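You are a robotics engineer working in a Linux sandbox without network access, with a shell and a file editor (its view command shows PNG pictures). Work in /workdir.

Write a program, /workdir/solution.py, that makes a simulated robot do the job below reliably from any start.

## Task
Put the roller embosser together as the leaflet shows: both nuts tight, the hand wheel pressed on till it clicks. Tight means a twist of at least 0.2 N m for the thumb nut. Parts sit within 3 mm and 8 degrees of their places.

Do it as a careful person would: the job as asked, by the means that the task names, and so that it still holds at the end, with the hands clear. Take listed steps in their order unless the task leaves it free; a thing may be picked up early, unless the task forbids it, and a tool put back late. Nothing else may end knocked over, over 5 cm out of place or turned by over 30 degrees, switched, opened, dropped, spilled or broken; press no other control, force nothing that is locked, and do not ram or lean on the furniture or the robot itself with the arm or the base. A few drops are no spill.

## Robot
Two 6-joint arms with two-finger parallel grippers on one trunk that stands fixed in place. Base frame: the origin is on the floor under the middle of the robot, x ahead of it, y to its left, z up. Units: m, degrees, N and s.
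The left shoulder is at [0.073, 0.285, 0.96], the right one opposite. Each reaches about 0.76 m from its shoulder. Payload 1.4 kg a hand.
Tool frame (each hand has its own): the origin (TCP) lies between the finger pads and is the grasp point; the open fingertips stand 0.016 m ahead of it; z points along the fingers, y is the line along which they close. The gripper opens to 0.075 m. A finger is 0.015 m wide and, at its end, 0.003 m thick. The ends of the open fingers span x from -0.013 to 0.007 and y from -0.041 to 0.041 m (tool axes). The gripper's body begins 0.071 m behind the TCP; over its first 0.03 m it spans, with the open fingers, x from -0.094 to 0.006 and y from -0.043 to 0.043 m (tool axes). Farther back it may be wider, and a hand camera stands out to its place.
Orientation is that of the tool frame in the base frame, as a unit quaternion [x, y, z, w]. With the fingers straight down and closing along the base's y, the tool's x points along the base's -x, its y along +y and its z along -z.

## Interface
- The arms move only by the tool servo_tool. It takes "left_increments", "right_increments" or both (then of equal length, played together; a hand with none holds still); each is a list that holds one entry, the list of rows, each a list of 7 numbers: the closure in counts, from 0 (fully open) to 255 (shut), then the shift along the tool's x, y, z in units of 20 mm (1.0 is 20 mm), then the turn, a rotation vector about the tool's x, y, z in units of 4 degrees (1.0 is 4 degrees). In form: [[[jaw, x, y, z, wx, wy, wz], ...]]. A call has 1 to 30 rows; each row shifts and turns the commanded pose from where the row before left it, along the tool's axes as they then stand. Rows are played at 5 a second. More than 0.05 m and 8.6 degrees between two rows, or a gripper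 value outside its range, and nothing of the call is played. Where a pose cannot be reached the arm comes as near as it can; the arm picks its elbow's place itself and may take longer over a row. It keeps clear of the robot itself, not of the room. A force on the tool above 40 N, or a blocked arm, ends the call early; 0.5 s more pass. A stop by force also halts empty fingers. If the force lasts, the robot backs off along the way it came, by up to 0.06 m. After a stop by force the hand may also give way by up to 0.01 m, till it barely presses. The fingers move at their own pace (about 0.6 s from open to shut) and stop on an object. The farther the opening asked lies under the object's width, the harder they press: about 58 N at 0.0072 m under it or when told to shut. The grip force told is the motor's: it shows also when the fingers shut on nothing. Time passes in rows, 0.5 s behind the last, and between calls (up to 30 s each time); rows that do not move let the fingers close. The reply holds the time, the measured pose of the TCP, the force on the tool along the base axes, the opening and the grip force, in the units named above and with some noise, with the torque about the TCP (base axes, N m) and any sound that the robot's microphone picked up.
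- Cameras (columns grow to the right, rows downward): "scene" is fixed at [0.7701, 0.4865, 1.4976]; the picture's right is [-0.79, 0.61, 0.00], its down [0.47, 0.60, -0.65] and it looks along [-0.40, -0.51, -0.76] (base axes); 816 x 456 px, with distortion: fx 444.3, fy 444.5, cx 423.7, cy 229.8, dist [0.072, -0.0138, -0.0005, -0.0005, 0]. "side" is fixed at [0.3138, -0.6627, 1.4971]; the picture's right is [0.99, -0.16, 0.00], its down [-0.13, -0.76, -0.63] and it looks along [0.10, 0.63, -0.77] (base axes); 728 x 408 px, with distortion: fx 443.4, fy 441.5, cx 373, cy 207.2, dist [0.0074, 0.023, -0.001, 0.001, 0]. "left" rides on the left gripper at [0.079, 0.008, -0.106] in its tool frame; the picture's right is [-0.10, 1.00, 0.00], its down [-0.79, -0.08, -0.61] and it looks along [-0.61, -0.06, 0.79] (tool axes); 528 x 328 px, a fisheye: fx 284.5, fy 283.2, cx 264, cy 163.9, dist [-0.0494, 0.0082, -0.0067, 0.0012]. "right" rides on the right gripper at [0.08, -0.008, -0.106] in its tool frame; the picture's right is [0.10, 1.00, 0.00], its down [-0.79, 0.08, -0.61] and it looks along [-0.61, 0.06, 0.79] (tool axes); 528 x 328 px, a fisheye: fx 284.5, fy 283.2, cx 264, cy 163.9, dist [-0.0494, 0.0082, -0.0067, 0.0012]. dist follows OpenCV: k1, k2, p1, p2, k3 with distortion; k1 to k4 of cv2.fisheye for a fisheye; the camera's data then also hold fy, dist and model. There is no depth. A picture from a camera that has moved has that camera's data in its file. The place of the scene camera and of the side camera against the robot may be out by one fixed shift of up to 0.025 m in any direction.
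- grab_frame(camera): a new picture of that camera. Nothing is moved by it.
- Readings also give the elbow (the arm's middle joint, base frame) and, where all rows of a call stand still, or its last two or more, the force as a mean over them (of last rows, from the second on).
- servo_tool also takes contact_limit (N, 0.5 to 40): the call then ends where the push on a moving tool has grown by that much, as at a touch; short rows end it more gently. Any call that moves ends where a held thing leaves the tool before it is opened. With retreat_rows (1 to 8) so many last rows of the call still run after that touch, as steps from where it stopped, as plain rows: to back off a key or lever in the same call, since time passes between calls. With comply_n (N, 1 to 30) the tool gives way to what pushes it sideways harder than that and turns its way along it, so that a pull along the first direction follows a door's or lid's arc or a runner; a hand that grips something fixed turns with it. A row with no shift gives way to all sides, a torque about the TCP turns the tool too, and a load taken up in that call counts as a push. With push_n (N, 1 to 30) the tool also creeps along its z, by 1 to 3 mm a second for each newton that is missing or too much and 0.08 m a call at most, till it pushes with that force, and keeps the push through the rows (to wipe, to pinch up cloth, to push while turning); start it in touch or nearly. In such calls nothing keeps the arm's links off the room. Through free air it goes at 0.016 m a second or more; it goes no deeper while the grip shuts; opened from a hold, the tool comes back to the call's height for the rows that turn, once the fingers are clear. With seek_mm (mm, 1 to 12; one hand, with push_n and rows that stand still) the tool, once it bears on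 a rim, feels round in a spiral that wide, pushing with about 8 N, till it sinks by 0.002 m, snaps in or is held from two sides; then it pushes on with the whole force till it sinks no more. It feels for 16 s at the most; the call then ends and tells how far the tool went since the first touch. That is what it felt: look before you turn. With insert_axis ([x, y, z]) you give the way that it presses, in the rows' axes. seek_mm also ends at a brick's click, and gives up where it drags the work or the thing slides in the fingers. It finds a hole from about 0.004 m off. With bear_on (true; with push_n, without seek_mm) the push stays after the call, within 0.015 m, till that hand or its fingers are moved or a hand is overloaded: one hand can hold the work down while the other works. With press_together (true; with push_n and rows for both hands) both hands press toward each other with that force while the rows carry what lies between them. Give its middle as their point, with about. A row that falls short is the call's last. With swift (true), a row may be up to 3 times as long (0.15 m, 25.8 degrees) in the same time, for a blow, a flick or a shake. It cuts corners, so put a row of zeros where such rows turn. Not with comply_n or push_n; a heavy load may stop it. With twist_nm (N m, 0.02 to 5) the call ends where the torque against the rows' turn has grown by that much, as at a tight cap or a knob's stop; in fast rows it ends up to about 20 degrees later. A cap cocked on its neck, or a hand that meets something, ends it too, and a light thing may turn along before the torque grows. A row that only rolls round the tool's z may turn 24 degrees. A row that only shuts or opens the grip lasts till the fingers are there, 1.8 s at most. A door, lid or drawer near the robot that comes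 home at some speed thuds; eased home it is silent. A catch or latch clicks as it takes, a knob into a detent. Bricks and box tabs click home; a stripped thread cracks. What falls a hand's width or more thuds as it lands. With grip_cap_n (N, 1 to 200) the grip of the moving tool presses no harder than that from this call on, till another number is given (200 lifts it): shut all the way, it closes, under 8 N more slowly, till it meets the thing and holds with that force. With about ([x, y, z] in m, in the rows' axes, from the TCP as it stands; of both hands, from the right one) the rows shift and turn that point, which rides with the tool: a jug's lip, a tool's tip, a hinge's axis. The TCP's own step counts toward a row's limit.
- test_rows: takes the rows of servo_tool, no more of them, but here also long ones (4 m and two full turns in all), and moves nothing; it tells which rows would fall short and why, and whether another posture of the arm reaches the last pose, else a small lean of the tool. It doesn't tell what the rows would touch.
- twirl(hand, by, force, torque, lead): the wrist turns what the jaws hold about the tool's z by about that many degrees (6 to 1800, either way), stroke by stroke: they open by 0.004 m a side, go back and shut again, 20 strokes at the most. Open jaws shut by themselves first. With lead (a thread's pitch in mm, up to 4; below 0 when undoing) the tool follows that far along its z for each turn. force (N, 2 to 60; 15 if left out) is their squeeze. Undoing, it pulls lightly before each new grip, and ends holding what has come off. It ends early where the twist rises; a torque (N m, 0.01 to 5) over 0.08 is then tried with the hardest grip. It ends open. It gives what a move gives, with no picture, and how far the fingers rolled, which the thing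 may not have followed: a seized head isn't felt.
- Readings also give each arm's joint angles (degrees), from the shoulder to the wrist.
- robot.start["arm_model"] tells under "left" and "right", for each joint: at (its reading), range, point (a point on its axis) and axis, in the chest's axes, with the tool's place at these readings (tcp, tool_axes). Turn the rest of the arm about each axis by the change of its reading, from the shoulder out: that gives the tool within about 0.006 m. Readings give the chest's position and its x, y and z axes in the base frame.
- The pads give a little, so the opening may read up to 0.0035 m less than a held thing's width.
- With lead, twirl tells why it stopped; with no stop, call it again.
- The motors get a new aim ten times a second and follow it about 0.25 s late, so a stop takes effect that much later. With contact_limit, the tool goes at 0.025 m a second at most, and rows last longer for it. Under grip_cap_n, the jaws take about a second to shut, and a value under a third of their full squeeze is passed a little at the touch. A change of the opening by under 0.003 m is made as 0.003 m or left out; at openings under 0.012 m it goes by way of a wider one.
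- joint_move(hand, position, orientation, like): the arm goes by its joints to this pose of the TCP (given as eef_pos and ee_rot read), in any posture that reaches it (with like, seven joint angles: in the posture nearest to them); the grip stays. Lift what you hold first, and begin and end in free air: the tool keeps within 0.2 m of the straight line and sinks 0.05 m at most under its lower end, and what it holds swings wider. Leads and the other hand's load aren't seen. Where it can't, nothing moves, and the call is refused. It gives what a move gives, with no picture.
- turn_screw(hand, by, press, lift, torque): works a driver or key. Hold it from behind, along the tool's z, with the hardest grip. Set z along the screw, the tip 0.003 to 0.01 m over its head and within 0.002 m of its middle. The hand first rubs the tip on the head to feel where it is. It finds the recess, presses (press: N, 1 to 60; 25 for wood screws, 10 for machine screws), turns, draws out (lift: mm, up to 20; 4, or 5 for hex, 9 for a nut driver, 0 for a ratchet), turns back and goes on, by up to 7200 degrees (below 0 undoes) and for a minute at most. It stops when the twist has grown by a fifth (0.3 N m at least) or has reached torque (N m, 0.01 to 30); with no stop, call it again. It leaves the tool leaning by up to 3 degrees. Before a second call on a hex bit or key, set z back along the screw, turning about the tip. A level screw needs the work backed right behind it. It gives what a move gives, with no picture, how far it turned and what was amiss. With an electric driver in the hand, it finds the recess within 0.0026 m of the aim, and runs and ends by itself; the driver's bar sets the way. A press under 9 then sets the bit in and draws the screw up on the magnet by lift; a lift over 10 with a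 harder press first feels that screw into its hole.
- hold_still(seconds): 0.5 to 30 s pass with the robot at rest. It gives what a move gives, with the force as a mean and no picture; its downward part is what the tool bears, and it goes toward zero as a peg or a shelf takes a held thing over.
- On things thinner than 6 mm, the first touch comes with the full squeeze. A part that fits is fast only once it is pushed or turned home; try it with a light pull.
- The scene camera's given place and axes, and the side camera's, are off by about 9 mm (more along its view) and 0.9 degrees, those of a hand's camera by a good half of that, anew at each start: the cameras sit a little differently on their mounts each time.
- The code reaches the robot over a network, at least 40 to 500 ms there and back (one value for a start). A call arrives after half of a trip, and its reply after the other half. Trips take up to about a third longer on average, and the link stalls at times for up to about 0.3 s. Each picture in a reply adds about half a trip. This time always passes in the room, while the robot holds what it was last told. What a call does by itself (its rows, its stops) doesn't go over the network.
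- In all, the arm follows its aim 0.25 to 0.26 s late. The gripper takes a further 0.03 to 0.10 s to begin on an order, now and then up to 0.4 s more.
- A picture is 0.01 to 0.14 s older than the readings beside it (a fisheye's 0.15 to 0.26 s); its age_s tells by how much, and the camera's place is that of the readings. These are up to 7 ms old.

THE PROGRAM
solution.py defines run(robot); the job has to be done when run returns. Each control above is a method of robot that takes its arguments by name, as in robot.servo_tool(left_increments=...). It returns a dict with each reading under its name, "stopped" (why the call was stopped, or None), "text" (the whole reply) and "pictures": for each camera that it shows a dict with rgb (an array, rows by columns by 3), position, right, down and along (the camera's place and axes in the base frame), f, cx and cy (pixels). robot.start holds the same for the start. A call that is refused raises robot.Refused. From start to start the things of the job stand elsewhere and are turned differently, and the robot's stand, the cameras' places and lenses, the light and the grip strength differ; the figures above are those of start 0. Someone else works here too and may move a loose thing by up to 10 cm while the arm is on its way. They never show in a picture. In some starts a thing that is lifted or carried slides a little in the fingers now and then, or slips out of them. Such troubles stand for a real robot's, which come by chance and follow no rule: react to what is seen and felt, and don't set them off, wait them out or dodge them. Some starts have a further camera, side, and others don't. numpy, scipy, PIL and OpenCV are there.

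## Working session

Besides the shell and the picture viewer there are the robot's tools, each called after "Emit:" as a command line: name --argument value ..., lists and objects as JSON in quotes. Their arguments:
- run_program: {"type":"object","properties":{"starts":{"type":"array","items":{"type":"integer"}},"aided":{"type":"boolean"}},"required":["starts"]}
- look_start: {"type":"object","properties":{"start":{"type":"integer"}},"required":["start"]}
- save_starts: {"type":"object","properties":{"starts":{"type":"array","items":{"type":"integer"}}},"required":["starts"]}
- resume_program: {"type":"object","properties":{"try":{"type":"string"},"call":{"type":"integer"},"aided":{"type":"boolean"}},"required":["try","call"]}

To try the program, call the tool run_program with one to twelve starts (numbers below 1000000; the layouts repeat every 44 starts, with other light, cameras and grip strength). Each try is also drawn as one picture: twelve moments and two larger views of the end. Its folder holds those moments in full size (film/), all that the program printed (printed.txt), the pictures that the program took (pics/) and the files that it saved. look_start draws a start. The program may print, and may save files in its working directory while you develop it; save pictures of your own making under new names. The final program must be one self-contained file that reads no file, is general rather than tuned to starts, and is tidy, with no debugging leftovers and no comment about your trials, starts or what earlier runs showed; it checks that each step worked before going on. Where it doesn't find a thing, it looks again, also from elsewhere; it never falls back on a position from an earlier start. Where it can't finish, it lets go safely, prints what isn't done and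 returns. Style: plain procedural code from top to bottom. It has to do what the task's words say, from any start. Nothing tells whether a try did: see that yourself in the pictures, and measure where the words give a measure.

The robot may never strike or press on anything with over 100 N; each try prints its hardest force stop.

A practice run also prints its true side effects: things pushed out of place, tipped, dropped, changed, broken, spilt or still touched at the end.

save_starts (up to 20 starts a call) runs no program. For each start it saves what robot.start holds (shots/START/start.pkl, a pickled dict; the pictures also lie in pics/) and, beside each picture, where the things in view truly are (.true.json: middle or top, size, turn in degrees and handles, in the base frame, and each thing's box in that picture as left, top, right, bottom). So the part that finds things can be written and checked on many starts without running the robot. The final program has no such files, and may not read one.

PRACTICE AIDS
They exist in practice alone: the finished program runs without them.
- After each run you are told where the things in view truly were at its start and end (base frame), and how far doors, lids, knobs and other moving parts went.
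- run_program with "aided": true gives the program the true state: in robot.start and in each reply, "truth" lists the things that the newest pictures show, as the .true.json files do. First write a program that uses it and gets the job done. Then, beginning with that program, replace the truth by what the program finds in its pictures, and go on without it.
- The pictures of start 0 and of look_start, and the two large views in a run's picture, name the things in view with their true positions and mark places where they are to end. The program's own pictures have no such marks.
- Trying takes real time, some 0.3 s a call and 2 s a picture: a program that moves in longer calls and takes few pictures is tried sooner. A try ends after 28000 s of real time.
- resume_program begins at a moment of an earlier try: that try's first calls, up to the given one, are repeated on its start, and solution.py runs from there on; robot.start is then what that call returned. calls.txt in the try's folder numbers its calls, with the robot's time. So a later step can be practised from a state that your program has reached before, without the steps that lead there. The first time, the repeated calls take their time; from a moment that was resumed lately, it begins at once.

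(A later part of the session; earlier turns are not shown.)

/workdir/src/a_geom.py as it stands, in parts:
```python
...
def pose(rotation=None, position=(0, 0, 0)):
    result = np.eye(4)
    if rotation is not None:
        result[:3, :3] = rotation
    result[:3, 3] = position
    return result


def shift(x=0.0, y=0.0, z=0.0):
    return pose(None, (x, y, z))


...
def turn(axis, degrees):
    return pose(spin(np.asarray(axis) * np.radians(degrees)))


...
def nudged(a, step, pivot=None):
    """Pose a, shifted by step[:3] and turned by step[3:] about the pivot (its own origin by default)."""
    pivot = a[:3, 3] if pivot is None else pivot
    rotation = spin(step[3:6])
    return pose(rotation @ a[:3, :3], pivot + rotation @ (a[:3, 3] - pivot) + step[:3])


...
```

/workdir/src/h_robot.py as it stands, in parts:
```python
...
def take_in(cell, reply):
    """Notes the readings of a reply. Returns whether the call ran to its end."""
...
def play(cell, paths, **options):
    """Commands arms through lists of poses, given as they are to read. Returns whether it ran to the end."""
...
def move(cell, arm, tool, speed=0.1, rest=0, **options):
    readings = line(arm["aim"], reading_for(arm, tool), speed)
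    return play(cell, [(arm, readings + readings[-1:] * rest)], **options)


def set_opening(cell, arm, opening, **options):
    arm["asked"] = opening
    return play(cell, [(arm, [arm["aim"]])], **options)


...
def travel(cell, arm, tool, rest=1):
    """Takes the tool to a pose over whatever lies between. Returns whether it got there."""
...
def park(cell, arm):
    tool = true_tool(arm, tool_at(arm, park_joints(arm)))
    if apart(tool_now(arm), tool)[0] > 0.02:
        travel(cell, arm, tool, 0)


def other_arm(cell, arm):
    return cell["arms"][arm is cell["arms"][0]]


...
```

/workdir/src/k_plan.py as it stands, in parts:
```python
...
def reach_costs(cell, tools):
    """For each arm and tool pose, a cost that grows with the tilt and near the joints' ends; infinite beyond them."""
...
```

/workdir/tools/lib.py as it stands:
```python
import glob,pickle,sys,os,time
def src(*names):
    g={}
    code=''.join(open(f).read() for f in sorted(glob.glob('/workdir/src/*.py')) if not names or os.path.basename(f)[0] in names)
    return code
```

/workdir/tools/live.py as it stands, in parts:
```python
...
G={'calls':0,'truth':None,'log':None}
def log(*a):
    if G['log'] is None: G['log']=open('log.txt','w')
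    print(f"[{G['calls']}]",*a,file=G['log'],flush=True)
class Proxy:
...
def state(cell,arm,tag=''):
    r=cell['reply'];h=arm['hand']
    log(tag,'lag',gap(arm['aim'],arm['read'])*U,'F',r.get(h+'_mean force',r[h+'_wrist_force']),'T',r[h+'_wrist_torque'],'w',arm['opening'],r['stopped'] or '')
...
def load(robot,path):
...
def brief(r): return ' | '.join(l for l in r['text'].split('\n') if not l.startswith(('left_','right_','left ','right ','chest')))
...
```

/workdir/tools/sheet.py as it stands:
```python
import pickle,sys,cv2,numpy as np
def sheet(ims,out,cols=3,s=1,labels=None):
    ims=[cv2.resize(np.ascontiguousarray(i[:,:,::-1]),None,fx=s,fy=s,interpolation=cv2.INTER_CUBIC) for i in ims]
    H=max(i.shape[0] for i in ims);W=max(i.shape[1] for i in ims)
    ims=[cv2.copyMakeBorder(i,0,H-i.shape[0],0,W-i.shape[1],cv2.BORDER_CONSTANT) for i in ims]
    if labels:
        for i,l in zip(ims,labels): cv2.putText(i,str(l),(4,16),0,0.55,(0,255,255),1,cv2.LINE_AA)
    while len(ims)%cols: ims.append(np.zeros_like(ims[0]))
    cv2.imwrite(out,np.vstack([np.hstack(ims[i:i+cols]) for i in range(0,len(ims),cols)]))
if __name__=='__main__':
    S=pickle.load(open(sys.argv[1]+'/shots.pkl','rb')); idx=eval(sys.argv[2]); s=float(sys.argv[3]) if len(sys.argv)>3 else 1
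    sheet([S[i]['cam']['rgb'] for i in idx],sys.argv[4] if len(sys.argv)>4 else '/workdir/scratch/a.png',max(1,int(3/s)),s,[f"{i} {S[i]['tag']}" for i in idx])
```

```bash
cd /workdir; grep -n "SAVED" runs/029_start8/log.txt | head -20 | tr '\n' ' '; cat > solution.py <<'E'
import sys; sys.path.insert(0,'/workdir/tools')
from live import *
def sync(cell,arm):
    r=cell['reply'];t=r['time_s']
    take_in(cell,cell['robot'].joint_move(hand=arm['hand'],position=arm['aim'][:3,3].tolist(),orientation=Rotation.from_matrix(arm['aim'][:3,:3]).as_quat().tolist(),like=r[arm['hand']+'_joint angles']))
    state(cell,arm,'sync %.1fs'%(cell['reply']['time_s']-t));log(brief(cell['reply']))
def run(robot):
    cell=load(Proxy(robot),'/workdir/runs/029_start8/placed.pkl');G['loud']=1
    tools=np.array([cell['frame']['pose']@shift(-.08,-.0035,.095)@turn(Z,a)@pose(DOWN) for a in(90,-90)])
    c=reach_costs(cell,tools);side,k=np.unravel_index(c.argmin(),c.shape);arm=cell['arms'][side];tool=tools[k]
    park(cell,other_arm(cell,arm));arm['asked']=.04
    travel(cell,arm,shift(z=.04)@tool);sync(cell,arm);sync(cell,arm)
    for deg,pause in((-3,2),(-6,2),(-6,6),(-8,1)):
        log('--- twist',deg,pause)
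        move(cell,arm,tool);set_opening(cell,arm,0.0)
        aim=nudged(arm['aim'],np.r_[np.zeros(5),np.radians(deg)])
        play(cell,[(arm,[aim]*pause)])
        play(cell,[(arm,[aim]*2)])
        set_opening(cell,arm,.04)
        move(cell,arm,shift(z=.04)@tool,rest=2)
        sync(cell,arm)
    for dz in(.008,.016):
        log('--- press',dz)
        top=tool@shift(.0,0,-.016)@turn(Z,0)
        top=shift(*cell['frame']['pose'][:3,1]*-.0065)@top
        set_opening(cell,arm,0.0)
        move(cell,arm,shift(z=.03)@top,rest=2)
        move(cell,arm,shift(z=.016-dz)@shift(*cell['frame']['pose'][:3,1]*.0065)@top,.03,rest=2)
        set_opening(cell,arm,.003)
        move(cell,arm,shift(z=.04)@top,rest=2)
        sync(cell,arm)
E
```

```text
2:[33] SAVED surveyed 16:[46] SAVED placed 34:[70] SAVED s0 59:[101] SAVED s1 76:[126] SAVED s2 95:[150] SAVED s3 115:[173] SAVED s4 132:[198] SAVED s5 150:[221] SAVED s6 167:[240] SAVED s7 194:[273] SAVED s8 210:[294] SAVED s9 228:[316] SAVED s10 243:[338] SAVED nut338 282:[374] SAVED s11 298:[396] SAVED nut396 318:[414] SAVED s12 335:[439] SAVED s13 352:[465] SAVED wheel465 367:[478] SAVED wheel478 
```

Emit:
resume_program --try "029_start8" --call 46 --aided true

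```text
start 8: the program ran to its end; ended at 144 s after 43 calls; force stops 0; side effects: none; picture: runs/032_start8/film.png
truly, at the start (base frame, m): embosser frame middle [0.434, -0.051, 0.805], turned 36.0 degrees; half bearing middle [0.355, -0.282, 0.756], turned 89.0 degrees; double bearing middle [0.282, -0.266, 0.759], turned -83.0 degrees; half bearing middle [0.34, -0.392, 0.756], turned -90.0 degrees; spring pad middle [0.427, -0.449, 0.746], turned -81.0 degrees; half bearing middle [0.441, -0.277, 0.756], turned 78.0 degrees; double bearing middle [0.468, -0.331, 0.764], turned 93.0 degrees; half bearing middle [0.406, -0.23, 0.756], turned -90.0 degrees; spring pad middle [0.558, -0.429, 0.755], turned -168.0 degrees; rubber roller middle [0.354, 0.19, 0.764], turned 0.0 degrees; flower roller middle [0.431, 0.2, 0.764], turned -180.0 degrees; top bridge middle [0.545, 0.275, 0.76], turned 78.0 degrees; feed plate middle [0.55, -0.32, 0.762], turned -90.0 degrees; thumb nut middle [0.423, -0.316, 0.754], turned -179.0 degrees; thumb nut middle [0.513, -0.42, 0.754], turned 62.0 degrees; hand wheel middle [0.476, -0.24, 0.773], turned -180.0 degrees
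truly, at the end (base frame, m): embosser frame middle [0.377, -0.062, 0.805], turned 122.0 degrees; half bearing middle [0.355, -0.282, 0.756], turned 89.0 degrees; double bearing middle [0.282, -0.266, 0.759], turned -83.0 degrees; half bearing middle [0.34, -0.392, 0.756], turned -90.0 degrees; spring pad middle [0.427, -0.449, 0.746], turned -81.0 degrees; half bearing middle [0.441, -0.277, 0.756], turned 78.0 degrees; double bearing middle [0.468, -0.331, 0.764], turned 93.0 degrees; half bearing middle [0.406, -0.23, 0.756], turned -90.0 degrees; spring pad middle [0.558, -0.429, 0.755], turned -168.0 degrees; rubber roller middle [0.354, 0.191, 0.764], turned 0.0 degrees; flower roller middle [0.431, 0.2, 0.764], turned 180.0 degrees; top bridge middle [0.545, 0.276, 0.76], turned 78.0 degrees; feed plate middle [0.55, -0.32, 0.762], turned -90.0 degrees; thumb nut middle [0.423, -0.316, 0.754], turned -179.0 degrees; thumb nut middle [0.513, -0.42, 0.754], turned 62.0 degrees; hand wheel middle [0.476, -0.24, 0.773], turned 180.0 degrees
```

```bash
cd /workdir; cat runs/032_start8/log.txt | cut -c1-150
```

```text
[47]        lag [ 0.34  0.89  3.66  0.29 -0.41  0.08] F [-0.3, 0.3, 1.2] T [0.0, 0.0, -0.03] w 0.0395 
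[48] sync 0.9s lag [ 0.24  0.89  3.66  0.26 -0.3   0.08] F [0.5, 0.0, 0.3] T [-0.01, 0.02, -0.01] w 0.0395 
[48] time_s: 96.6
[49] sync 0.8s lag [ 0.24  0.89  3.66  0.26 -0.3   0.08] F [-0.7, 0.6, 0.3] T [0.03, 0.05, -0.05] w 0.0395 
[49] time_s: 97.4
[49] --- twist -3 2
[50]        lag [ 0.29  0.81  2.27  0.23 -0.18  0.07] F [1.6, 0.9, 1.4] T [0.0, 0.08, -0.02] w 0.0395 
[51]        lag [-0.01 -0.39  0.77 -0.25 -0.18  0.07] F [-3.48, -1.36, -0.11] T [0.03, -0.03, -0.04] w 0.0118 
[52]        lag [ 0.29 -0.29  0.97 -0.14 -0.15  2.71] F [4.4, 2.6, 0.8] T [0.01, 0.23, 0.39] w 0.0118 
[53]        lag [ 0.39 -0.89  0.77 -0.16 -0.04  2.71] F [0.26, -0.34, 0.18] T [-0.02, 0.14, 0.35] w 0.0118 
[54]        lag [-0.01  0.61  0.87 -0.24 -0.19  0.71] F [0.83, 0.35, 0.62] T [0.0, 0.04, 0.05] w 0.0399 
[55]        lag [-0.26 -0.31 -3.34 -0.21  0.17 -0.29] F [-1.35, -0.53, -1.93] T [0.02, -0.02, -0.01] w 0.0399 
[56] sync 0.8s lag [-0.26 -0.31 -3.34 -0.21  0.17 -0.29] F [-0.1, 0.1, -0.1] T [0.01, 0.0, 0.01] w 0.0399 
[56] time_s: 104.9
[56] --- twist -6 2
[57]        lag [ 0.89  1.51  1.87  0.06 -0.46 -0.17] F [4.2, 1.4, -0.4] T [-0.01, 0.06, 0.0] w 0.0399 
[58]        lag [ 0.29  0.11  1.37 -0.13 -0.15 -0.29] F [-1.92, -1.23, -0.03] T [0.06, 0.02, 0.05] w 0.0118 
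[59]        lag [ 0.99 -0.69  1.27 -0.13 -0.15  4.88] F [0.0, -0.7, -0.2] T [0.01, 0.11, 0.75] w 0.0118 
[60]        lag [ 0.99 -0.69  1.27 -0.13 -0.15  4.88] F [0.72, -0.1, 0.78] T [0.08, 0.07, 0.73] w 0.0118 
[61]        lag [-0.01  0.91  1.27  0.09 -0.03  0.65] F [-0.44, -0.12, 0.34] T [0.0, 0.02, 0.03] w 0.0399 
[62]        lag [ 0.24 -0.71 -4.44 -0.13  0.31 -0.29] F [1.1, 0.79, -0.64] T [0.02, -0.05, -0.04] w 0.0399 
[63] sync 0.8s lag [-0.36 -1.21 -3.64 -0.15  0.42 -0.29] F [0.8, 0.9, -1.2] T [-0.01, -0.02, 0.0] w 0.0399 
[63] time_s: 112.4
[63] --- twist -6 6
[64]        lag [ 0.89 -0.59  3.37  0.26 -0.29 -0.4 ] F [5.7, 1.9, 0.7] T [-0.06, 0.0, -0.01] w 0.0399 
[65]        lag [-0.31  0.41  2.07  0.12  0.26 -0.18] F [-2.1, -1.03, -0.12] T [-0.04, -0.02, -0.02] w 0.0118 
[66]        lag [ 0.59 -0.89  1.97  0.09 -0.11  4.77] F [2.44, 0.45, 1.16] T [0.13, -0.01, 0.7] w 0.0118 
[67]        lag [ 0.59 -0.89  1.97  0.09 -0.11  4.77] F [1.59, -0.13, 1.18] T [0.1, -0.05, 0.71] w 0.0118 
[68]        lag [-0.41  0.91  1.97  0.2  -0.    1.01] F [-0.12, 0.31, 0.56] T [-0.04, 0.05, 0.05] w 0.0399 
[69]        lag [-0.66 -0.31 -4.34 -0.27  0.4  -0.41] F [-0.28, -0.45, -1.32] T [0.01, -0.03, 0.04] w 0.0399 
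[70] sync 0.9s lag [-0.46 -0.81 -3.84 -0.38  0.37 -0.41] F [-0.9, -0.6, -1.7] T [0.01, -0.03, 0.0] w 0.0399 
[70] time_s: 120.7
[70] --- twist -8 1
[71]        lag [ 1.39  1.31  2.27  0.04 -0.35 -0.29] F [2.6, 0.2, 0.9] T [-0.02, 0.08, 0.01] w 0.0399 
[72]        lag [ 0.89  1.81  0.97  0.23 -0.18 -0.04] F [-1.16, -1.44, 0.08] T [0.28, -0.29, 0.04] w 0.0118 
[73]        lag [ 2.19  0.01  0.67 -0.13 -0.16  5.82] F [-0.7, -2.1, 0.1] T [0.15, 0.02, 0.93] w 0.0122 
[74]        lag [ 2.19  0.11  0.67  0.   -0.25  5.71] F [0.99, -0.59, 0.54] T [0.12, 0.04, 0.85] w 0.0122 
[75]        lag [-0.51  3.01 -0.23 -0.13 -0.09  0.79] F [0.81, 0.43, -0.02] T [0.02, 0.02, -0.01] w 0.0403 
[76]        lag [ 0.34 -0.41 -3.84 -0.24  0.29 -0.18] F [0.62, 0.39, -0.8] T [0.01, 0.0, 0.03] w 0.0403 
[77] sync 0.9s lag [ 0.24 -0.91 -2.64 -0.21  0.18 -0.04] F [0.2, 0.4, -0.7] T [0.0, -0.02, -0.01] w 0.0403 
[77] time_s: 128.0
[77] --- press 0.008
[78]        lag [ 0.04 -0.81 -2.84 -0.1   0.2  -0.18] F [3.43, 1.64, -0.13] T [-0.03, 0.02, 0.01] w 0.0 
[79]        lag [ 1.03 -0.61  1.91  0.2  -0.54 -0.03] F [-5.18, -2.69, -0.34] T [0.01, -0.02, 0.01] w 0.0 
[80]        lag [ 2.63  0.12  8.43  0.29 -0.88 -0.17] F [3.75, 1.92, 5.39] T [0.02, -0.01, -0.02] w 0.0 
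[81]        lag [ 1.73  0.82  7.33  0.45 -0.6  -0.17] F [1.67, 0.83, 3.27] T [0.04, 0.01, -0.02] w 0.0053 
[82] STOPPED servo_tool stopped in row 3 (right hand): the held thing left the tool; the commanded pose is now the measured one
[82]        lag [ 0.  0. -0.  0.  0.  0.] F [1.1, 0.6, -1.7] T [0.01, -0.05, 0.01] w 0.0023 stopped in row 3 (right hand): the held thing left the too
[83] sync 0.9s lag [ 0.4  -0.5  -0.4   0.   -0.   -0.11] F [-0.4, -0.1, -0.6] T [0.02, 0.0, -0.02] w 0.0023 
[83] time_s: 136.4
[83] --- press 0.016
[84]        lag [ 0.3  -0.6  -0.6   0.   -0.   -0.11] F [0.49, -0.1, -0.07] T [0.04, -0.04, -0.06] w 0.0 
[85]        lag [-0.37 -0.31  1.41  0.17  0.05 -0.18] F [-2.06, -0.72, -0.05] T [0.04, -0.01, 0.01] w 0.0 
[86]        lag [ 3.32  1.69 16.31  0.87 -1.32 -0.16] F [3.57, 1.85, 7.59] T [-0.01, 0.04, -0.02] w 0.0 
[87]        lag [ 3.92  0.89 16.61  0.4  -1.79 -0.16] F [2.85, 1.11, 6.82] T [0.01, 0.02, 0.0] w 0.0042 
[88]        lag [ 0.4  -0.17  1.42 -0.16 -0.51 -0.04] F [-2.83, -1.99, -0.52] T [-0.01, -0.03, 0.01] w 0.0042 
[89] sync 0.9s lag [ 0.9  -0.67  1.42 -0.16 -0.51 -0.18] F [0.7, 0.2, 1.0] T [-0.03, -0.01, 0.05] w 0.0042 
[89] time_s: 144.2
```

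```bash
cd /workdir; for s in 5 7; do echo == $s; awk '/==== SEAT 11/{p=1} /==== SEAT 13/{p=0} p' runs/029_start$s/log.txt | grep -B16 SCREWED | cut -c1-135 ; done
```

```text
== 5
[430]        lag [ 0.39 -0.94  1.44 -0.06 -0.2  -0.22] F [6.1, -5.1, 0.2] T [0.0, 0.03, -0.02] w 0.0432 
[431]        lag [ 0.45  0.57  0.5   0.26 -0.17  0.13] F [2.4, -3.0, 0.2] T [0.0, -0.04, 0.05] w 0.0237 
[432]        lag [-1.91 -1.64  1.94 -0.    0.23 -0.34] F [-4.6, 3.9, -1.2] T [-0.01, -0.04, -0.04] w 0.0426 
[433]        lag [ 0.33  0.69  3.1   0.14 -0.49 -0.1 ] F [5.9, -5.6, 1.5] T [0.15, 0.12, 0.05] w 0.0235 
[434]        lag [-0.61 -2.24  2.64 -0.46 -0.13 -0.4 ] F [2.7, -2.0, 0.4] T [-0.04, 0.01, -0.02] w 0.0435 
[435]        lag [ 0.47  1.16  2.5   0.11 -0.36  0.4 ] F [-1.4, 1.0, 0.5] T [0.06, -0.01, 0.06] w 0.0232 
[436]        lag [-0.21 -1.34  1.64 -0.11 -0.37 -0.09] F [2.2, -2.4, -0.1] T [-0.08, 0.0, -0.09] w 0.0432 
[437] STOPPED servo_tool stopped in row 6 (left hand): the torque grew by the amount asked; the commanded pose is now the measured one
[437]        lag [-0.  0.  0.  0.  0.  0.] F [0.1, 0.9, 0.5] T [0.02, 0.02, -0.1] w 0.0235 stopped in row 6 (left hand): the torque gre
[438]        lag [ 0.1   0.1  -0.1  -0.11 -0.03 -0.01] F [1.69, -1.28, 0.79] T [0.06, 0.07, -0.02] w 0.023 
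[439]        lag [-0.26 -0.35 -0.1  -0.    0.15  1.82] F [1.9, -1.6, 0.7] T [-0.07, -0.01, 0.21] w 0.023 
[440]        lag [-0.28 -0.15 -0.1   0.07  0.27  2.56] F [-2.1, 0.9, 0.1] T [0.04, 0.02, 0.31] w 0.023 
[441]        lag [-0.82 -0.22 -0.2   0.    0.11  3.16] F [-1.8, 0.9, -1.2] T [-0.08, 0.01, 0.42] w 0.023 
[442]        lag [-0.89 -0.17 -0.1  -0.02  0.05  3.75] F [0.3, -3.0, 1.1] T [0.1, 0.01, 0.5] w 0.023 
[443]        lag [-1.09  2.23  0.    0.37  0.47  0.67] F [1.52, -1.57, 0.44] T [0.07, 0.04, 0.06] w 0.043 
[444]        lag [-0.17  1.17 -3.    0.28  0.36  0.43] F [-0.3, -0.6, -0.4] T [0.01, -0.05, 0.03] w 0.043 
[444] SCREWED True t=693
--
[496]        lag [-1.45 -1.79 -0.89  0.19  0.07 -0.02] F [2.4, -1.1, 0.3] T [0.02, 0.05, -0.02] w 0.0426 
[497]        lag [-0.16 -0.13 -1.5   0.32 -0.29  0.85] F [2.6, -1.5, -0.3] T [0.01, -0.07, 0.04] w 0.0237 
[498]        lag [-1.45 -2.29 -0.99  0.34  0.02 -0.17] F [-1.6, 0.5, -0.4] T [-0.04, -0.03, -0.03] w 0.0426 
[499]        lag [ 0.02 -0.57 -1.1   0.42 -0.23  0.44] F [2.6, -3.5, 0.6] T [-0.02, 0.0, 0.07] w 0.0237 
[500]        lag [-3.25 -2.69 -0.99 -0.07  0.58 -0.06] F [2.6, -3.7, -0.5] T [0.07, 0.05, -0.05] w 0.0426 
[501]        lag [ 0.81  1.41 -1.3   0.93 -0.49  1.11] F [2.2, -1.0, -0.4] T [-0.15, -0.13, 0.07] w 0.0237 
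[502]        lag [-1.25 -2.39 -0.79  0.08  0.02 -0.17] F [0.2, 0.0, -1.7] T [0.02, -0.05, -0.05] w 0.0426 
[503] STOPPED servo_tool stopped in row 5 (left hand): the torque grew by the amount asked; the commanded pose is now the measured one
[503]        lag [-0. -0.  0.  0.  0.  0.] F [0.9, -0.7, 1.4] T [0.02, 0.1, -0.04] w 0.0237 stopped in row 5 (left hand): the torque gr
[504]        lag [0.1 0.2 0.  0.  0.  0. ] F [-0.86, 0.3, 0.3] T [-0.05, 0.05, -0.02] w 0.023 
[505]        lag [-0.27  0.1   0.    0.09  0.19  1.92] F [-1.5, 0.9, 0.6] T [-0.05, -0.07, 0.27] w 0.023 
[506]        lag [-0.14  0.19  0.1   0.09  0.35  2.8 ] F [-0.5, 1.1, -0.5] T [0.1, 0.08, 0.3] w 0.023 
[507]        lag [-0.02  0.39  0.2   0.11  0.39  3.38] F [1.2, -0.3, 0.3] T [-0.23, -0.06, 0.41] w 0.023 
[508]        lag [-0.41  0.48  0.2   0.02  0.4   4.  ] F [-0.9, 0.6, -0.1] T [0.07, -0.07, 0.52] w 0.0232 
[509]        lag [-0.21  0.18  0.5   0.07  0.1   0.53] F [-0.86, 0.79, -0.28] T [-0.01, 0.01, 0.02] w 0.0432 
[510]        lag [-0.57  0.38 -2.16  0.27  0.35  0.31] F [0.0, 0.0, -0.9] T [0.0, 0.05, 0.01] w 0.0432 
[510] SCREWED True t=836
== 7
[342]        lag [ 1.52 -2.87  1.73 -0.24 -0.1   0.04] F [-5.8, -4.3, -1.5] T [0.0, -0.05, -0.04] w 0.0427 
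[343]        lag [-1.23  2.05  1.63  0.35  0.03  0.36] F [7.7, 7.2, 1.6] T [-0.06, 0.21, 0.06] w 0.0235 
[344]        lag [ 1.52 -2.67  1.23  0.06 -0.01 -0.14] F [-0.5, -0.9, -0.2] T [-0.03, -0.05, -0.03] w 0.0427 
[345]        lag [-0.33 -0.04  0.83  0.03 -0.05  0.36] F [3.3, 2.0, 0.6] T [-0.03, 0.06, 0.07] w 0.0235 
[346]        lag [ 0.02 -2.47  0.93 -0.04  0.05 -0.13] F [7.0, 4.5, 0.6] T [-0.05, 0.07, -0.04] w 0.0427 
[347]        lag [ 0.53 -1.32 -0.17  0.03 -0.03  0.62] F [-6.6, -5.0, 0.1] T [-0.08, 0.11, 0.08] w 0.0235 
[348]        lag [ 0.42 -2.97  1.33  0.05  0.   -0.3 ] F [-5.8, -3.8, -0.7] T [-0.03, -0.06, -0.07] w 0.0427 
[349] STOPPED servo_tool stopped in row 5 (right hand): the torque grew by the amount asked; the commanded pose is now the measured one
[349]        lag [-0. -0. -0.  0.  0.  0.] F [-0.8, 0.7, 0.2] T [0.03, -0.09, -0.11] w 0.0235 stopped in row 5 (right hand): the torque
[350]        lag [-0.3  0.7  0.   0.   0.   0. ] F [-1.35, -0.51, 0.1] T [0.14, 0.07, 0.0] w 0.023 
[351]        lag [-0.1   0.37  0.1  -0.07 -0.14  2.32] F [1.8, 2.9, 1.1] T [-0.11, 0.22, 0.28] w 0.023 
[352]        lag [-0.15  0.77  0.1  -0.18 -0.26  3.24] F [1.9, 1.6, 0.4] T [-0.13, -0.02, 0.36] w 0.023 
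[353]        lag [-0.33  1.05  0.1  -0.43 -0.23  3.59] F [1.7, 1.6, 1.5] T [-0.01, 0.07, 0.45] w 0.023 
[354]        lag [-0.61  1.4   0.1  -0.24 -0.16  4.15] F [1.7, 1.4, 2.2] T [-0.13, -0.07, 0.52] w 0.023 
[355]        lag [-2.31  1.4   0.5  -0.43  0.13  1.58] F [0.98, 0.94, 0.28] T [-0.03, 0.01, 0.07] w 0.0432 
[356]        lag [-1.08  0.07 -3.41 -0.52  0.26  1.02] F [-0.3, 0.2, -0.1] T [-0.01, -0.01, 0.05] w 0.0432 
[356] SCREWED True t=596
--
[399]        lag [-0.1  -0.24 -0.69 -0.23  0.18  0.1 ] F [-1.8, 0.7, -0.4] T [0.04, -0.1, 0.07] w 0.0235 
[400]        lag [-1.2  -0.82  0.97 -0.19  0.2  -0.62] F [2.4, -1.8, -0.5] T [-0.01, 0.03, -0.02] w 0.0427 
[401]        lag [ 0.35  0.08  0.31 -0.08  0.12  0.  ] F [3.5, -5.2, 0.2] T [0.18, 0.13, 0.09] w 0.0235 
[402]        lag [-1.7  -0.82  0.47 -0.04  0.41 -0.26] F [-3.9, 2.4, -0.2] T [-0.02, -0.06, -0.03] w 0.0427 
[403]        lag [-0.32 -0.26 -0.39  0.08  0.06  0.11] F [-1.1, 2.0, 0.9] T [-0.07, -0.02, 0.09] w 0.0235 
[404]        lag [-0.6  -0.82  0.77 -0.19  0.46 -0.27] F [-3.3, 1.1, -0.1] T [0.01, -0.04, -0.02] w 0.0427 
[405]        lag [-0.57 -0.73  0.51 -0.23  0.18  0.36] F [2.3, -1.5, 1.2] T [0.08, 0.09, 0.03] w 0.0235 
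[406]        lag [-1.2  -1.72  0.57 -0.09  0.25 -0.52] F [-3.3, 0.6, -0.3] T [0.05, -0.01, -0.03] w 0.0427 
[407] STOPPED servo_tool stopped in row 5 (left hand): the torque grew by the amount asked; the commanded pose is now the measured one
[407]        lag [ 0. -0.  0.  0.  0.  0.] F [4.8, -2.0, 0.3] T [-0.02, 0.06, -0.11] w 0.0238 stopped in row 5 (left hand): the torque 
[408]        lag [-0.2   0.1  -0.2  -0.03  0.11  0.11] F [1.07, -0.19, 0.1] T [-0.04, -0.02, -0.06] w 0.023 
[409]        lag [-0.96  0.16 -0.5  -0.03  0.36  2.49] F [-1.2, 0.3, 0.1] T [0.09, 0.05, 0.16] w 0.023 
[410]        lag [-1.2   0.24 -0.7   0.08  0.63  3.02] F [-1.3, 1.1, -1.1] T [-0.06, -0.03, 0.37] w 0.023 
[411]        lag [-1.34  0.12 -0.9   0.15  0.44  3.63] F [-1.1, 1.3, 1.7] T [-0.03, 0.08, 0.31] w 0.0233 
[412]        lag [-1.34  0.32 -0.3   0.19  0.27  1.32] F [-1.77, 1.43, -0.1] T [-0.01, 0.03, 0.05] w 0.0432 
[413]        lag [-1.18  0.31 -2.46  0.41  0.41  0.85] F [-0.6, 0.2, -0.1] T [-0.03, 0.01, 0.01] w 0.0432 
[413] SCREWED True t=735
```

```bash
cd /workdir; cat src/f_find.py src/g_detect.py
```

```text
# ---------------------------------------------------------------- finding the mat

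TABLE_GUESS = 0.75
CAMERA_SPREAD = spread_of(1.2 * MM, 0.3)


def on_plane(camera, lines, height):
    """Where a camera's sight lines meet a level plane."""
    lines = lines @ camera[:3, :3].T
    return camera[:3, 3] + lines * ((height - camera[2, 3]) / np.minimum(lines[:, 2], -0.02))[:, None]


def balanced(view):
    """The picture's colours as shares of the table top's."""
    return cv2.GaussianBlur(view["rgb"], (0, 0), 0.9) / view["arm"]["white"].astype(np.float32)


def looks_green(colours):
    red, green, blue = np.moveaxis(colours, -1, 0)
    return (green > 1.15 * red) & (red > 0.42 * green) & (blue < 1.05 * green) & (green > 0.13) & (green < 0.65)


def table_samples(view):
    """A grid of pixels that may show the table, with their colours."""
    rows, columns = view["rgb"].shape[:2]
    pixels = np.stack(np.meshgrid(np.arange(2, columns, 3), np.arange(2, rows, 3)), -1).reshape(-1, 2)
    x, y, _ = on_plane(view["camera"], sight_lines(view["lens"], pixels), TABLE_GUESS).T
    pixels = pixels[(x > 0.08) & (x < 0.85) & (np.abs(y) < 0.75)]
    return pixels, cv2.GaussianBlur(view["rgb"], (0, 0), 1.0)[pixels[:, 1], pixels[:, 0]].astype(float)


def find_white(arm, views):
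    """Takes the table top as this camera's white; where it is overexposed, goes by the mat."""
    colours = np.vstack([table_samples(view)[1] for view in views])
    least = colours.min(1)
    white = np.median(colours[(least > 0.45 * colours.max(1)) & (least > 0.5 * np.percentile(least, 95)) & (colours[:, 1] > 0.7 * colours[:, 0])], axis=0)
    green = looks_green(colours / white)
    if white.max() > 240 and green.sum() > 100:
        white = np.maximum(white, np.median(colours[green], axis=0) / (0.27, 0.40, 0.345))
    arm["white"] = white


def find_mat(views):
    """A first pose of the mat and first tilts of the hands: green has to lie on the mat, and bare table beside it."""
    rng, groups = np.random.default_rng(0), []
    for view in views:
        pixels, colours = table_samples(view)
        colours = colours / view["arm"]["white"]
        mask = cv2.morphologyEx(looks_green(balanced(view)).astype(np.uint8), cv2.MORPH_OPEN, np.ones((5, 5)))
        green = mask[pixels[:, 1], pixels[:, 0]] > 0
        bare = (colours.min(1) > 0.65) & (colours.max(1) < 1.2 * colours.min(1))
        if green.sum() > 100:
            chosen = np.r_[rng.permutation(np.flatnonzero(green))[:900], rng.permutation(np.flatnonzero(bare))[:900]]
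            groups.append((view, sight_lines(view["lens"], pixels[chosen]), np.where(green[chosen], 1.0, -0.5)))
    if not groups:
        return None
    arms = list({view["arm"]["hand"]: view["arm"] for view in views}.values())
    inner = (MAT_HALF - MAT_RIM / 2) * MM

    def misfit(values, softness):
        for k, arm in enumerate(arms):
            arm["error"] = usual_error(arm, values[4 + 3 * k:7 + 3 * k])
        found = [values[4:] / 0.05, [(values[2] - TABLE_GUESS) / 0.03]]
        for view, lines, signs in groups:
            points = (on_plane(expected_camera(view), lines, values[2]) - values[:3]) @ spin(values[3] * Z)
            wrong = np.maximum((np.abs(points[:, :2]) - inner).max(1) * np.sign(signs), 0) / softness
            found.append(np.abs(signs) * wrong / np.sqrt(1 + wrong ** 2))
        return np.concatenate(found)

    middle = np.vstack([on_plane(view["camera"], lines[signs > 0], TABLE_GUESS) for view, lines, signs in groups])
    values = np.r_[np.percentile(middle[:, :2], (3, 97), axis=0).mean(0), TABLE_GUESS, np.zeros(1 + 3 * len(arms))]
    for softness in (0.04, 0.015, 0.006):
        values = least_squares(misfit, values, args=(softness,), x_scale=0.01, max_nfev=8, ftol=1e-3).x
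    misfit(values, 1)
    for view in views:
        view["camera"] = expected_camera(view)
    return make_thing("mat", pose(spin(values[3] * Z), values[:3]), spread_of(0.03, (0.001, 0.001, 5)))


def align_with_mat(views, mat, arms):
    """Fits the mat, the cameras and the arms' errors to the edge of the green, in pictures that show no other edge near it."""
    plain = []
    for view in views:
        red = np.clip(balanced(view)[:, :, :1], 0.3, 0.7)
        plain.append(dict(view, **edge_images((255 * np.dstack([red] * 3)).astype(np.uint8))))
        search_camera(plain[-1], [mat], [], spread_of(4 * MM, 1.5))
    for arm in arms:
        arm["error"] = usual_error(arm)
    adjust(plain, [mat], (4, 7, 6, 5, 4, 3, 3), [], CAMERA_SPREAD, arms)
    for view, fitted in zip(views, plain):
        view["camera"] = fitted["camera"]


# ---------------------------------------------------------------- finding the parts

# Mean and scatter of log(red / green), log(blue / green) and log(brightness), with the table top as white.
COLOURS = {"frame": ((0.62, 0.16, -0.05), (0.22, 0.09, 0.45)), "bridge": ((0.56, 0.15, 0.0), (0.2, 0.09, 0.4)),
           "pad": ((1.45, -0.15, -0.3), (0.33, 0.15, 0.7)), "half": ((0.16, -0.92, -0.3), (0.15, 0.3, 0.9)),
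           "flower": ((0.19, -1.05, -0.1), (0.13, 0.32, 0.5)), "wheel": ((-1.3, -0.02, -0.6), (0.33, 0.12, 0.6)),
           "rubber": ((0.03, 0.0, -2.05), (0.14, 0.14, 0.45)), "double": ((0.02, -0.1, -0.5), (0.12, 0.14, 0.65)),
           "nut": ((-0.06, 0.09, 0.1), (0.08, 0.11, 0.5)), "feed": ((-0.04, 0.04, 0.3), (0.06, 0.07, 0.3)),
           "mat": ((-0.36, -0.16, -0.92), (0.09, 0.08, 0.32)), "wood": ((0.11, -0.3, -0.15), (0.07, 0.13, 0.3))}
# The ways a part can lie, each with the turn about the vertical after which it looks the same.
UPRIGHT, ON_SIDE, ON_END = np.eye(4), turn(Y, 90), turn(X, 90)
LIES = {"half": [(UPRIGHT, 180), (turn(X, 180), 180), (ON_SIDE, 360), (ON_END, 360)],
        "double": [(UPRIGHT, 180), (ON_SIDE, 180), (ON_END, 180)], "pad": [(UPRIGHT, 180), (ON_SIDE, 180), (ON_END, 180)],
        "nut": [(UPRIGHT, 1), (ON_END, 180)], "wheel": [(UPRIGHT, 180), (ON_SIDE, 1)],
        "frame": [(UPRIGHT, 360)], "rubber": [(UPRIGHT, 360)], "flower": [(UPRIGHT, 180)],
        "bridge": [(UPRIGHT, 180)], "feed": [(UPRIGHT, 180)]}
# The share of its edges that the pictures have to bear out for a part to count as found.
LEAST_SUPPORT = {"frame": 0.27, "bridge": 0.36, "rubber": 0.23, "flower": 0.22, "feed": 0.36, "wheel": 0.33,
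                 "pad": 0.33, "half": 0.33, "double": 0.38, "nut": 0.52}
STUB = np.outer(np.arange(96, 110), X) * MM
GRID = np.stack(np.meshgrid(np.arange(-204, 261, 4), np.arange(-580, 561, 4), [0], indexing="ij"), -1)[:, :, 0] * MM


def beyond_mat(cell, points):
    """How far outside the mat's edge the points lie, along the mat's x and y."""
    return np.abs(apply(inverse(cell["mat"]["pose"]), points)[..., :2]) - MAT_HALF * MM


def ground_height(cell, points):
    return cell["mat"]["pose"][2, 3] - MAT_THICKNESS * MM * (beyond_mat(cell, points).max(-1) > 0)


def resting(cell, kind, where):
    """The pose moved up or down till the part's lowest corners are on the ground."""
    corners = apply(where, SHAPES[kind]["corners"])
    lowest = corners[:, 2].min()
    return shift(z=ground_height(cell, corners[corners[:, 2] < lowest + 1.5 * MM].mean(0)) - lowest) @ where


def bell(features, mean, scatter):
    return np.exp(-0.5 * np.square((features - np.float32(mean)) / np.float32(scatter)) @ np.ones(3, np.float32)) / np.float32(np.prod(scatter))


def study_colours(cell, view, sought=None):
    """Adds to a view its colour features, how likely each pixel is bare ground, and which pixels nothing known covers."""
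    logs = np.log(balanced(view) + 0.04)
    features = np.dstack([logs[..., 0] - logs[..., 1], logs[..., 2] - logs[..., 1], logs.max(2)])
    features[view["rgb"].max(2) > 245, 1] *= 1.5
    rows, columns = logs.shape[:2]
    coarse = np.stack(np.meshgrid(np.arange(0.5, columns, 2), np.arange(0.5, rows, 2)), -1)
    view["rays"] = sight_lines(view["lens"], coarse)
    ground = on_plane(view["camera"], view["rays"], cell["mat"]["pose"][2, 3])
    outside = cv2.resize(beyond_mat(cell, ground).max(1).reshape(coarse.shape[:2]), (columns, rows))
    table, small = np.zeros(3, np.float32), features[::4, ::4]
    for scatter in ((0.08, 0.08, 0.35), (0.04, 0.05, 0.15)):
        weights = (bell(small, table, scatter) * (outside[::4, ::4] > 0))[:, :, None] + np.float32(1e-3)
        table = cv2.GaussianBlur(small * weights, (0, 0), 6) / cv2.GaussianBlur(weights, (0, 0), 6)[:, :, None]
    view["features"] = features.astype(np.float16)
    view["ground"] = ((outside > -3 * MM) * bell(features, cv2.resize(table, (columns, rows)), (0.035, 0.045, 0.11))
                      + (outside < 3 * MM) * bell(features, *COLOURS["mat"])
                      + np.where(np.abs(outside + 3 * MM) < 8 * MM, 1, 0.03) * bell(features, *COLOURS["wood"])).astype(np.float32)
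    view["open"] = np.ones(coarse.shape[:2], np.float32)
    cover(view, gripper_shape(view["opening"])["pieces"][:7], view["camera"] @ inverse(view["arm"]["mount"]), 0.2)
    for thing in [cell["rests"], STAND] + cell["things"]:
        if thing is not sought:
            cover(view, thing["shape"]["pieces"], thing["pose"], thing["shape"]["radius"])


def cover(view, pieces, where, radius):
    """Marks the pixels that show these convex pieces."""
    camera = inverse(where) @ view["camera"]
    rays = view["rays"] @ camera[:3, :3].T
    near = np.flatnonzero(np.linalg.norm(np.cross(rays, camera[:3, 3]), axis=1) < radius + 2 * MM)
    view["open"].flat[near[blocked(pieces, camera[:3, 3] + rays[near], camera[:3, 3], 1.5 * MM)]] = 0


def evidence(view, kind):
    """For each pixel, from -1 (surely not the colour of this kind of part) to 1 (surely so)."""
    own = bell(view["features"].astype(np.float32), *COLOURS[kind])
    return cv2.morphologyEx((own - view["ground"] - 1) / (own + view["ground"] + 1), cv2.MORPH_OPEN, np.ones((3, 3)))


def openness(view, pixels):
    return sample(view["open"], pixels / 2 - 0.25) * in_picture(view, pixels)


def from_above(cell, views, images, height):
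    """What the images show on the grid, at a height over the ground, and how well each place is seen."""
    points = apply(cell["mat"]["pose"], GRID.reshape(-1, 3))
    points[:, 2] = ground_height(cell, points) + height
    total, weights = 0, 1e-9
    for view, image in zip(views, images):
        local = apply(inverse(view["camera"]), points)
        pixels = project(view["lens"], local)
        weight = openness(view, pixels) * (0.3 / np.linalg.norm(local, axis=1)) ** 5
        total, weights = total + weight * sample(image, pixels), weights + weight
    return ((total - 0.02) / (weights + 0.02)).reshape(GRID.shape[:2]).astype(np.float32), weights.reshape(GRID.shape[:2])


def orientations(kind):
    step = 15 if SHAPES[kind]["radius"] < 0.04 else 4
    return [turn(Z, yaw) @ lie for lie, period in LIES[kind] for yaw in range(0, period, step)]


def likely_places(cell, views, images, kind, count):
    """Places where a patch has the part's colour and outline from above, each with the orientations that suit it."""
    shape, turns = SHAPES[kind], orientations(kind)
    above = from_above(cell, views, images, {"double": 20, "wheel": 24, "rubber": 18, "flower": 18}.get(kind, 10) * MM)[0]
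    if kind not in ("frame", "bridge"):
        length = 19 if shape["radius"] < 0.04 else 45
        above -= np.maximum(*[cv2.morphologyEx(above, cv2.MORPH_OPEN, np.ones(size)) for size in ((1, length), (length, 1))]) + 1
    half, scores = int(shape["radius"] / (4 * MM)) + 3, []
    skin = shape["skin"][np.abs(shape["skin"][:, 0]) < (0.05 if kind in ROLLERS else 1)]
    for where in turns:
        inside = np.zeros((2 * half + 1, 2 * half + 1), np.float32)
        inside[tuple((half + apply(where, skin)[:, :2] / (4 * MM)).round().astype(int).T)] = 1
        around = cv2.dilate(inside, np.ones((5, 5))) - inside
        scores.append(cv2.filter2D(above, -1, inside / inside.sum() - 0.4 * around / around.sum()).astype(np.float16))
    scores = np.array(scores)
    best, places = scores.max(0).astype(float), []
    best[(GRID[..., 0] > 0.172) & (GRID[..., 1] > -0.36) & (GRID[..., 1] < 0.12 + 0.12 * (shape["radius"] < 0.04))] = -9
    while len(places) < count and best.max() > -0.45:
        row, column = np.unravel_index(best.argmax(), best.shape)
        local = scores[:, row, column]
        suited = local > local.max() - (0.16 if shape["radius"] > 0.04 else 9)
        turned = pose(cell["mat"]["pose"][:3, :3])
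        places.append((apply(cell["mat"]["pose"], GRID[row, column]), [turned @ where for where, keep in zip(turns, suited) if keep]))
        best[np.linalg.norm(GRID - GRID[row, column], axis=2) < max(0.022, 0.4 * shape["radius"])] = -9
    return places


def best_views(views, place, count):
    """The numbers of the views that show a place best."""
    marks = []
    for view in views:
        local = apply(inverse(view["camera"]), place + 0.015 * np.array([X + Z, Z - X, Y + Z, Z - Y, Z]))
        marks.append(openness(view, project(view["lens"], local)).mean() ** 2 / np.linalg.norm(local[-1]) ** 2)
    return [k for k in np.argsort(marks)[::-1][:count] if marks[k] > 0.2 * max(marks)]


def rate_pose(view, field, image, kind, where, moves):
    """How well edges and colour bear out a part at this pose plus each of the moves, and how much of it is in view."""
    shape, in_camera = SHAPES[kind], inverse(view["camera"]) @ where
    eye, moves = inverse(in_camera)[:3, 3], moves @ view["camera"][:3, :3]
    edges = drawn_edges(view, in_camera, *outline(shape, eye), shape["step"])
    if edges["length"].sum() < 30:
        return np.zeros(len(moves)), np.zeros(len(moves)), 0.0
    edges = thinned(edges, 48 if shape["radius"] < 0.04 else 120)
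    weights = openness(view, edges["pixels"]) / len(edges["pixels"])
    lines = agreement(field, edges["pixels"] + np.einsum("nij,mj->mni", edges["drift"], moves), edges["normals"]) @ weights
    facing = (shape["normals"] * unit(eye - shape["skin"])).sum(1).clip(0)
    if kind in ROLLERS:
        facing *= np.abs(shape["skin"][:, 0]) < 0.049
    chosen = np.searchsorted(np.cumsum(facing), spaced(0, facing.sum(), facing.sum() / 40))
    pixels, slope = project(view["lens"], apply(in_camera, shape["skin"][chosen]), True)
    colour = sample(image, pixels + np.einsum("nij,mj->mni", slope, moves)) @ openness(view, pixels) / len(pixels)
    return lines, colour, weights.sum()


def leaning(cell, kind, place, turns):
    """The orientations, and those that the part takes where it hangs over the edge of the mat."""
    beyond = beyond_mat(cell, place)
    if abs(beyond.max()) > 0.024 or SHAPES[kind]["radius"] > 0.04:
        return turns
    outward = cell["mat"]["pose"][:3, beyond.argmax()]
    axis = np.cross(Z, outward * np.sign(outward @ (place - cell["mat"]["pose"][:3, 3])))
    return turns + [turn(axis, tilt) @ where for tilt in (20, 31, 43) for where in turns if abs(where[2, 1]) < 0.5]


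def settle(cell, views, thing, others, reaches=(3, 3, 2)):
    """Fits a part that lies on the ground; a part that comes out nearly level is fitted again as level."""
    kind = thing["kind"]
    raised, tilted = kind in ("bridge", "feed"), kind == "bridge" or np.abs(thing["pose"][2, :3]).max() < np.cos(np.radians(1))
    for _ in range(2):
        thing["spread"] = spread_of((4 * MM, 4 * MM, (5 if raised else 0.8) * MM), (6, 6, 8) if tilted else (0.3, 0.3, 8))
        adjust(views, [thing], reaches, others)
        axis = np.abs(thing["pose"][2, :3]).argmax()
        up = thing["pose"][:3, axis] * np.sign(thing["pose"][2, axis])
        if kind != "bridge" and angle_between(up, Z) < 7:
            thing["pose"], tilted = nudged(thing["pose"], np.r_[0, 0, 0, np.cross(up, Z)]), False
        if _ == 0 and not raised:
            thing["pose"] = resting(cell, kind, thing["pose"])


def merit(thing):
    """The length of a fitted thing's edges that is borne out, less what chance would give."""
    return thing["seen"] * (thing["support"] - 0.24)


def bareness(views, points):
    """How much the views show of bare ground where these points are and just beside them."""
    total = 0.0
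    for view in views:
        pixels = project(view["lens"], apply(inverse(view["camera"]), points))
        bare = cv2.erode(view["ground"] / (view["ground"] + 20), np.ones((3, 3)))
        total += (sample(bare, pixels) - 0.5) @ openness(view, pixels)
    return total


def with_groove(view, found, before):
    """The pose of a half bearing, turned over if need be: the wall of its groove shows dark red, its back doesn't."""
    eye = unit((inverse(found) @ view["camera"])[:3, 3])
    if abs(eye[0]) > 0.7:
        return found
    if abs(eye[2]) < 0.5 or abs(eye[1]) < 0.25 * abs(eye[2]):
        return found if found[:3, 2] @ before[:3, 2] > 0 else found @ turn(X, 180)
    facing = found if eye[2] > 0 else found @ turn(X, 180)
    top = np.array([[(x, y, 7) for x in range(-7, 8, 2)] for y in np.r_[-8.3, 8.3, -4.2:4.3:1.2]]) * MM
    pixels = project(view["lens"], apply(inverse(view["camera"]) @ facing, top.reshape(-1, 3))).reshape(len(top), -1, 2)
    logs = np.log(sample(cv2.GaussianBlur(view["rgb"], (0, 0), 0.5).astype(np.float32), pixels) + 6)
    redness = np.median(logs[..., 0] - logs[..., 1], axis=1)
    return facing if (redness[2:-1] + redness[3:]).max() - redness[:2].sum() > 0.36 else facing @ turn(X, 180)


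def fit_at(cell, views, images, kind, place, turns, others, reach=0.008):
    """The part near a place that suits the views best, with its mark, or None."""
    chosen = best_views(views, place, 3)
    if not chosen:
        return None
    views, images = [views[k] for k in chosen], [images[k] for k in chosen]
    nearness = min(np.linalg.norm(view["camera"][:3, 3] - place) for view in views)
    fields = [line_field(view, 1.6 if nearness > 0.22 else 2.2) for view in views]
    colour_weight = 0.08 if kind == "double" else 0.25
    heights = {"bridge": (0, 4, 8, 12), "feed": (0, 8)}.get(kind, (0,))
    moves = np.stack(np.meshgrid(*[np.arange(-reach, reach + 1e-6, 2 * MM)] * 2, np.array(heights) * MM), -1).reshape(-1, 3)

    def rate(where, steps):
        lines, colour, seen = zip(*[rate_pose(*shown, kind, where, steps) for shown in zip(views, fields, images)])
        return sum(lines) / (sum(seen) + 0.1), sum(colour) / (sum(seen) + 0.1)

    guesses, fitted = [], []
    for where in leaning(cell, kind, place, turns):
        where = resting(cell, kind, shift(*place) @ where)
        lines, colour = rate(where, moves)
        marks = lines + colour_weight * colour
        guesses.append((marks.max(), shift(*moves[marks.argmax()]) @ where))
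    for _, where in sorted(guesses, key=lambda guess: -guess[0])[:5]:
        thing = make_thing(kind, where, spread_of((3 * MM, 3 * MM, 4 * MM), (9, 5, 2)))
        if kind in ROLLERS + ("bridge",):
            thing["spread"] = spread_of((3 * MM, 3 * MM, 4 * MM), (10, 5, 2) if kind == "bridge" else (0.1, 0.3, 2), where[:3, :3])
            search_thing(views, thing, others)
        settle(cell, views, thing, others)
        thing["colour"] = rate(thing["pose"], np.zeros((1, 3)))[1][0]
        fitted.append(thing)
    best = max(fitted, key=lambda thing: merit(thing) / fitted[0]["seen"] + colour_weight * thing["colour"])
    if kind == "half":
        over = make_thing(kind, best["pose"] @ turn(X, 180))
        settle(cell, views, over, others)
        best = dict(max(best, over, key=merit), colour=best["colour"])
    if kind == "rubber" and bareness(views, apply(best["pose"], STUB)) > bareness(views, apply(best["pose"], -STUB)):
        best["pose"] = best["pose"] @ turn(Z, 180)
        settle(cell, views, best, others)
    return best


def overlap(a, b):
    """Whether two parts would be in each other's place."""
    return (distance_to(b["shape"]["pieces"], apply(inverse(b["pose"]) @ a["pose"], a["shape"]["skin"])) < 0).mean() > 0.04
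```

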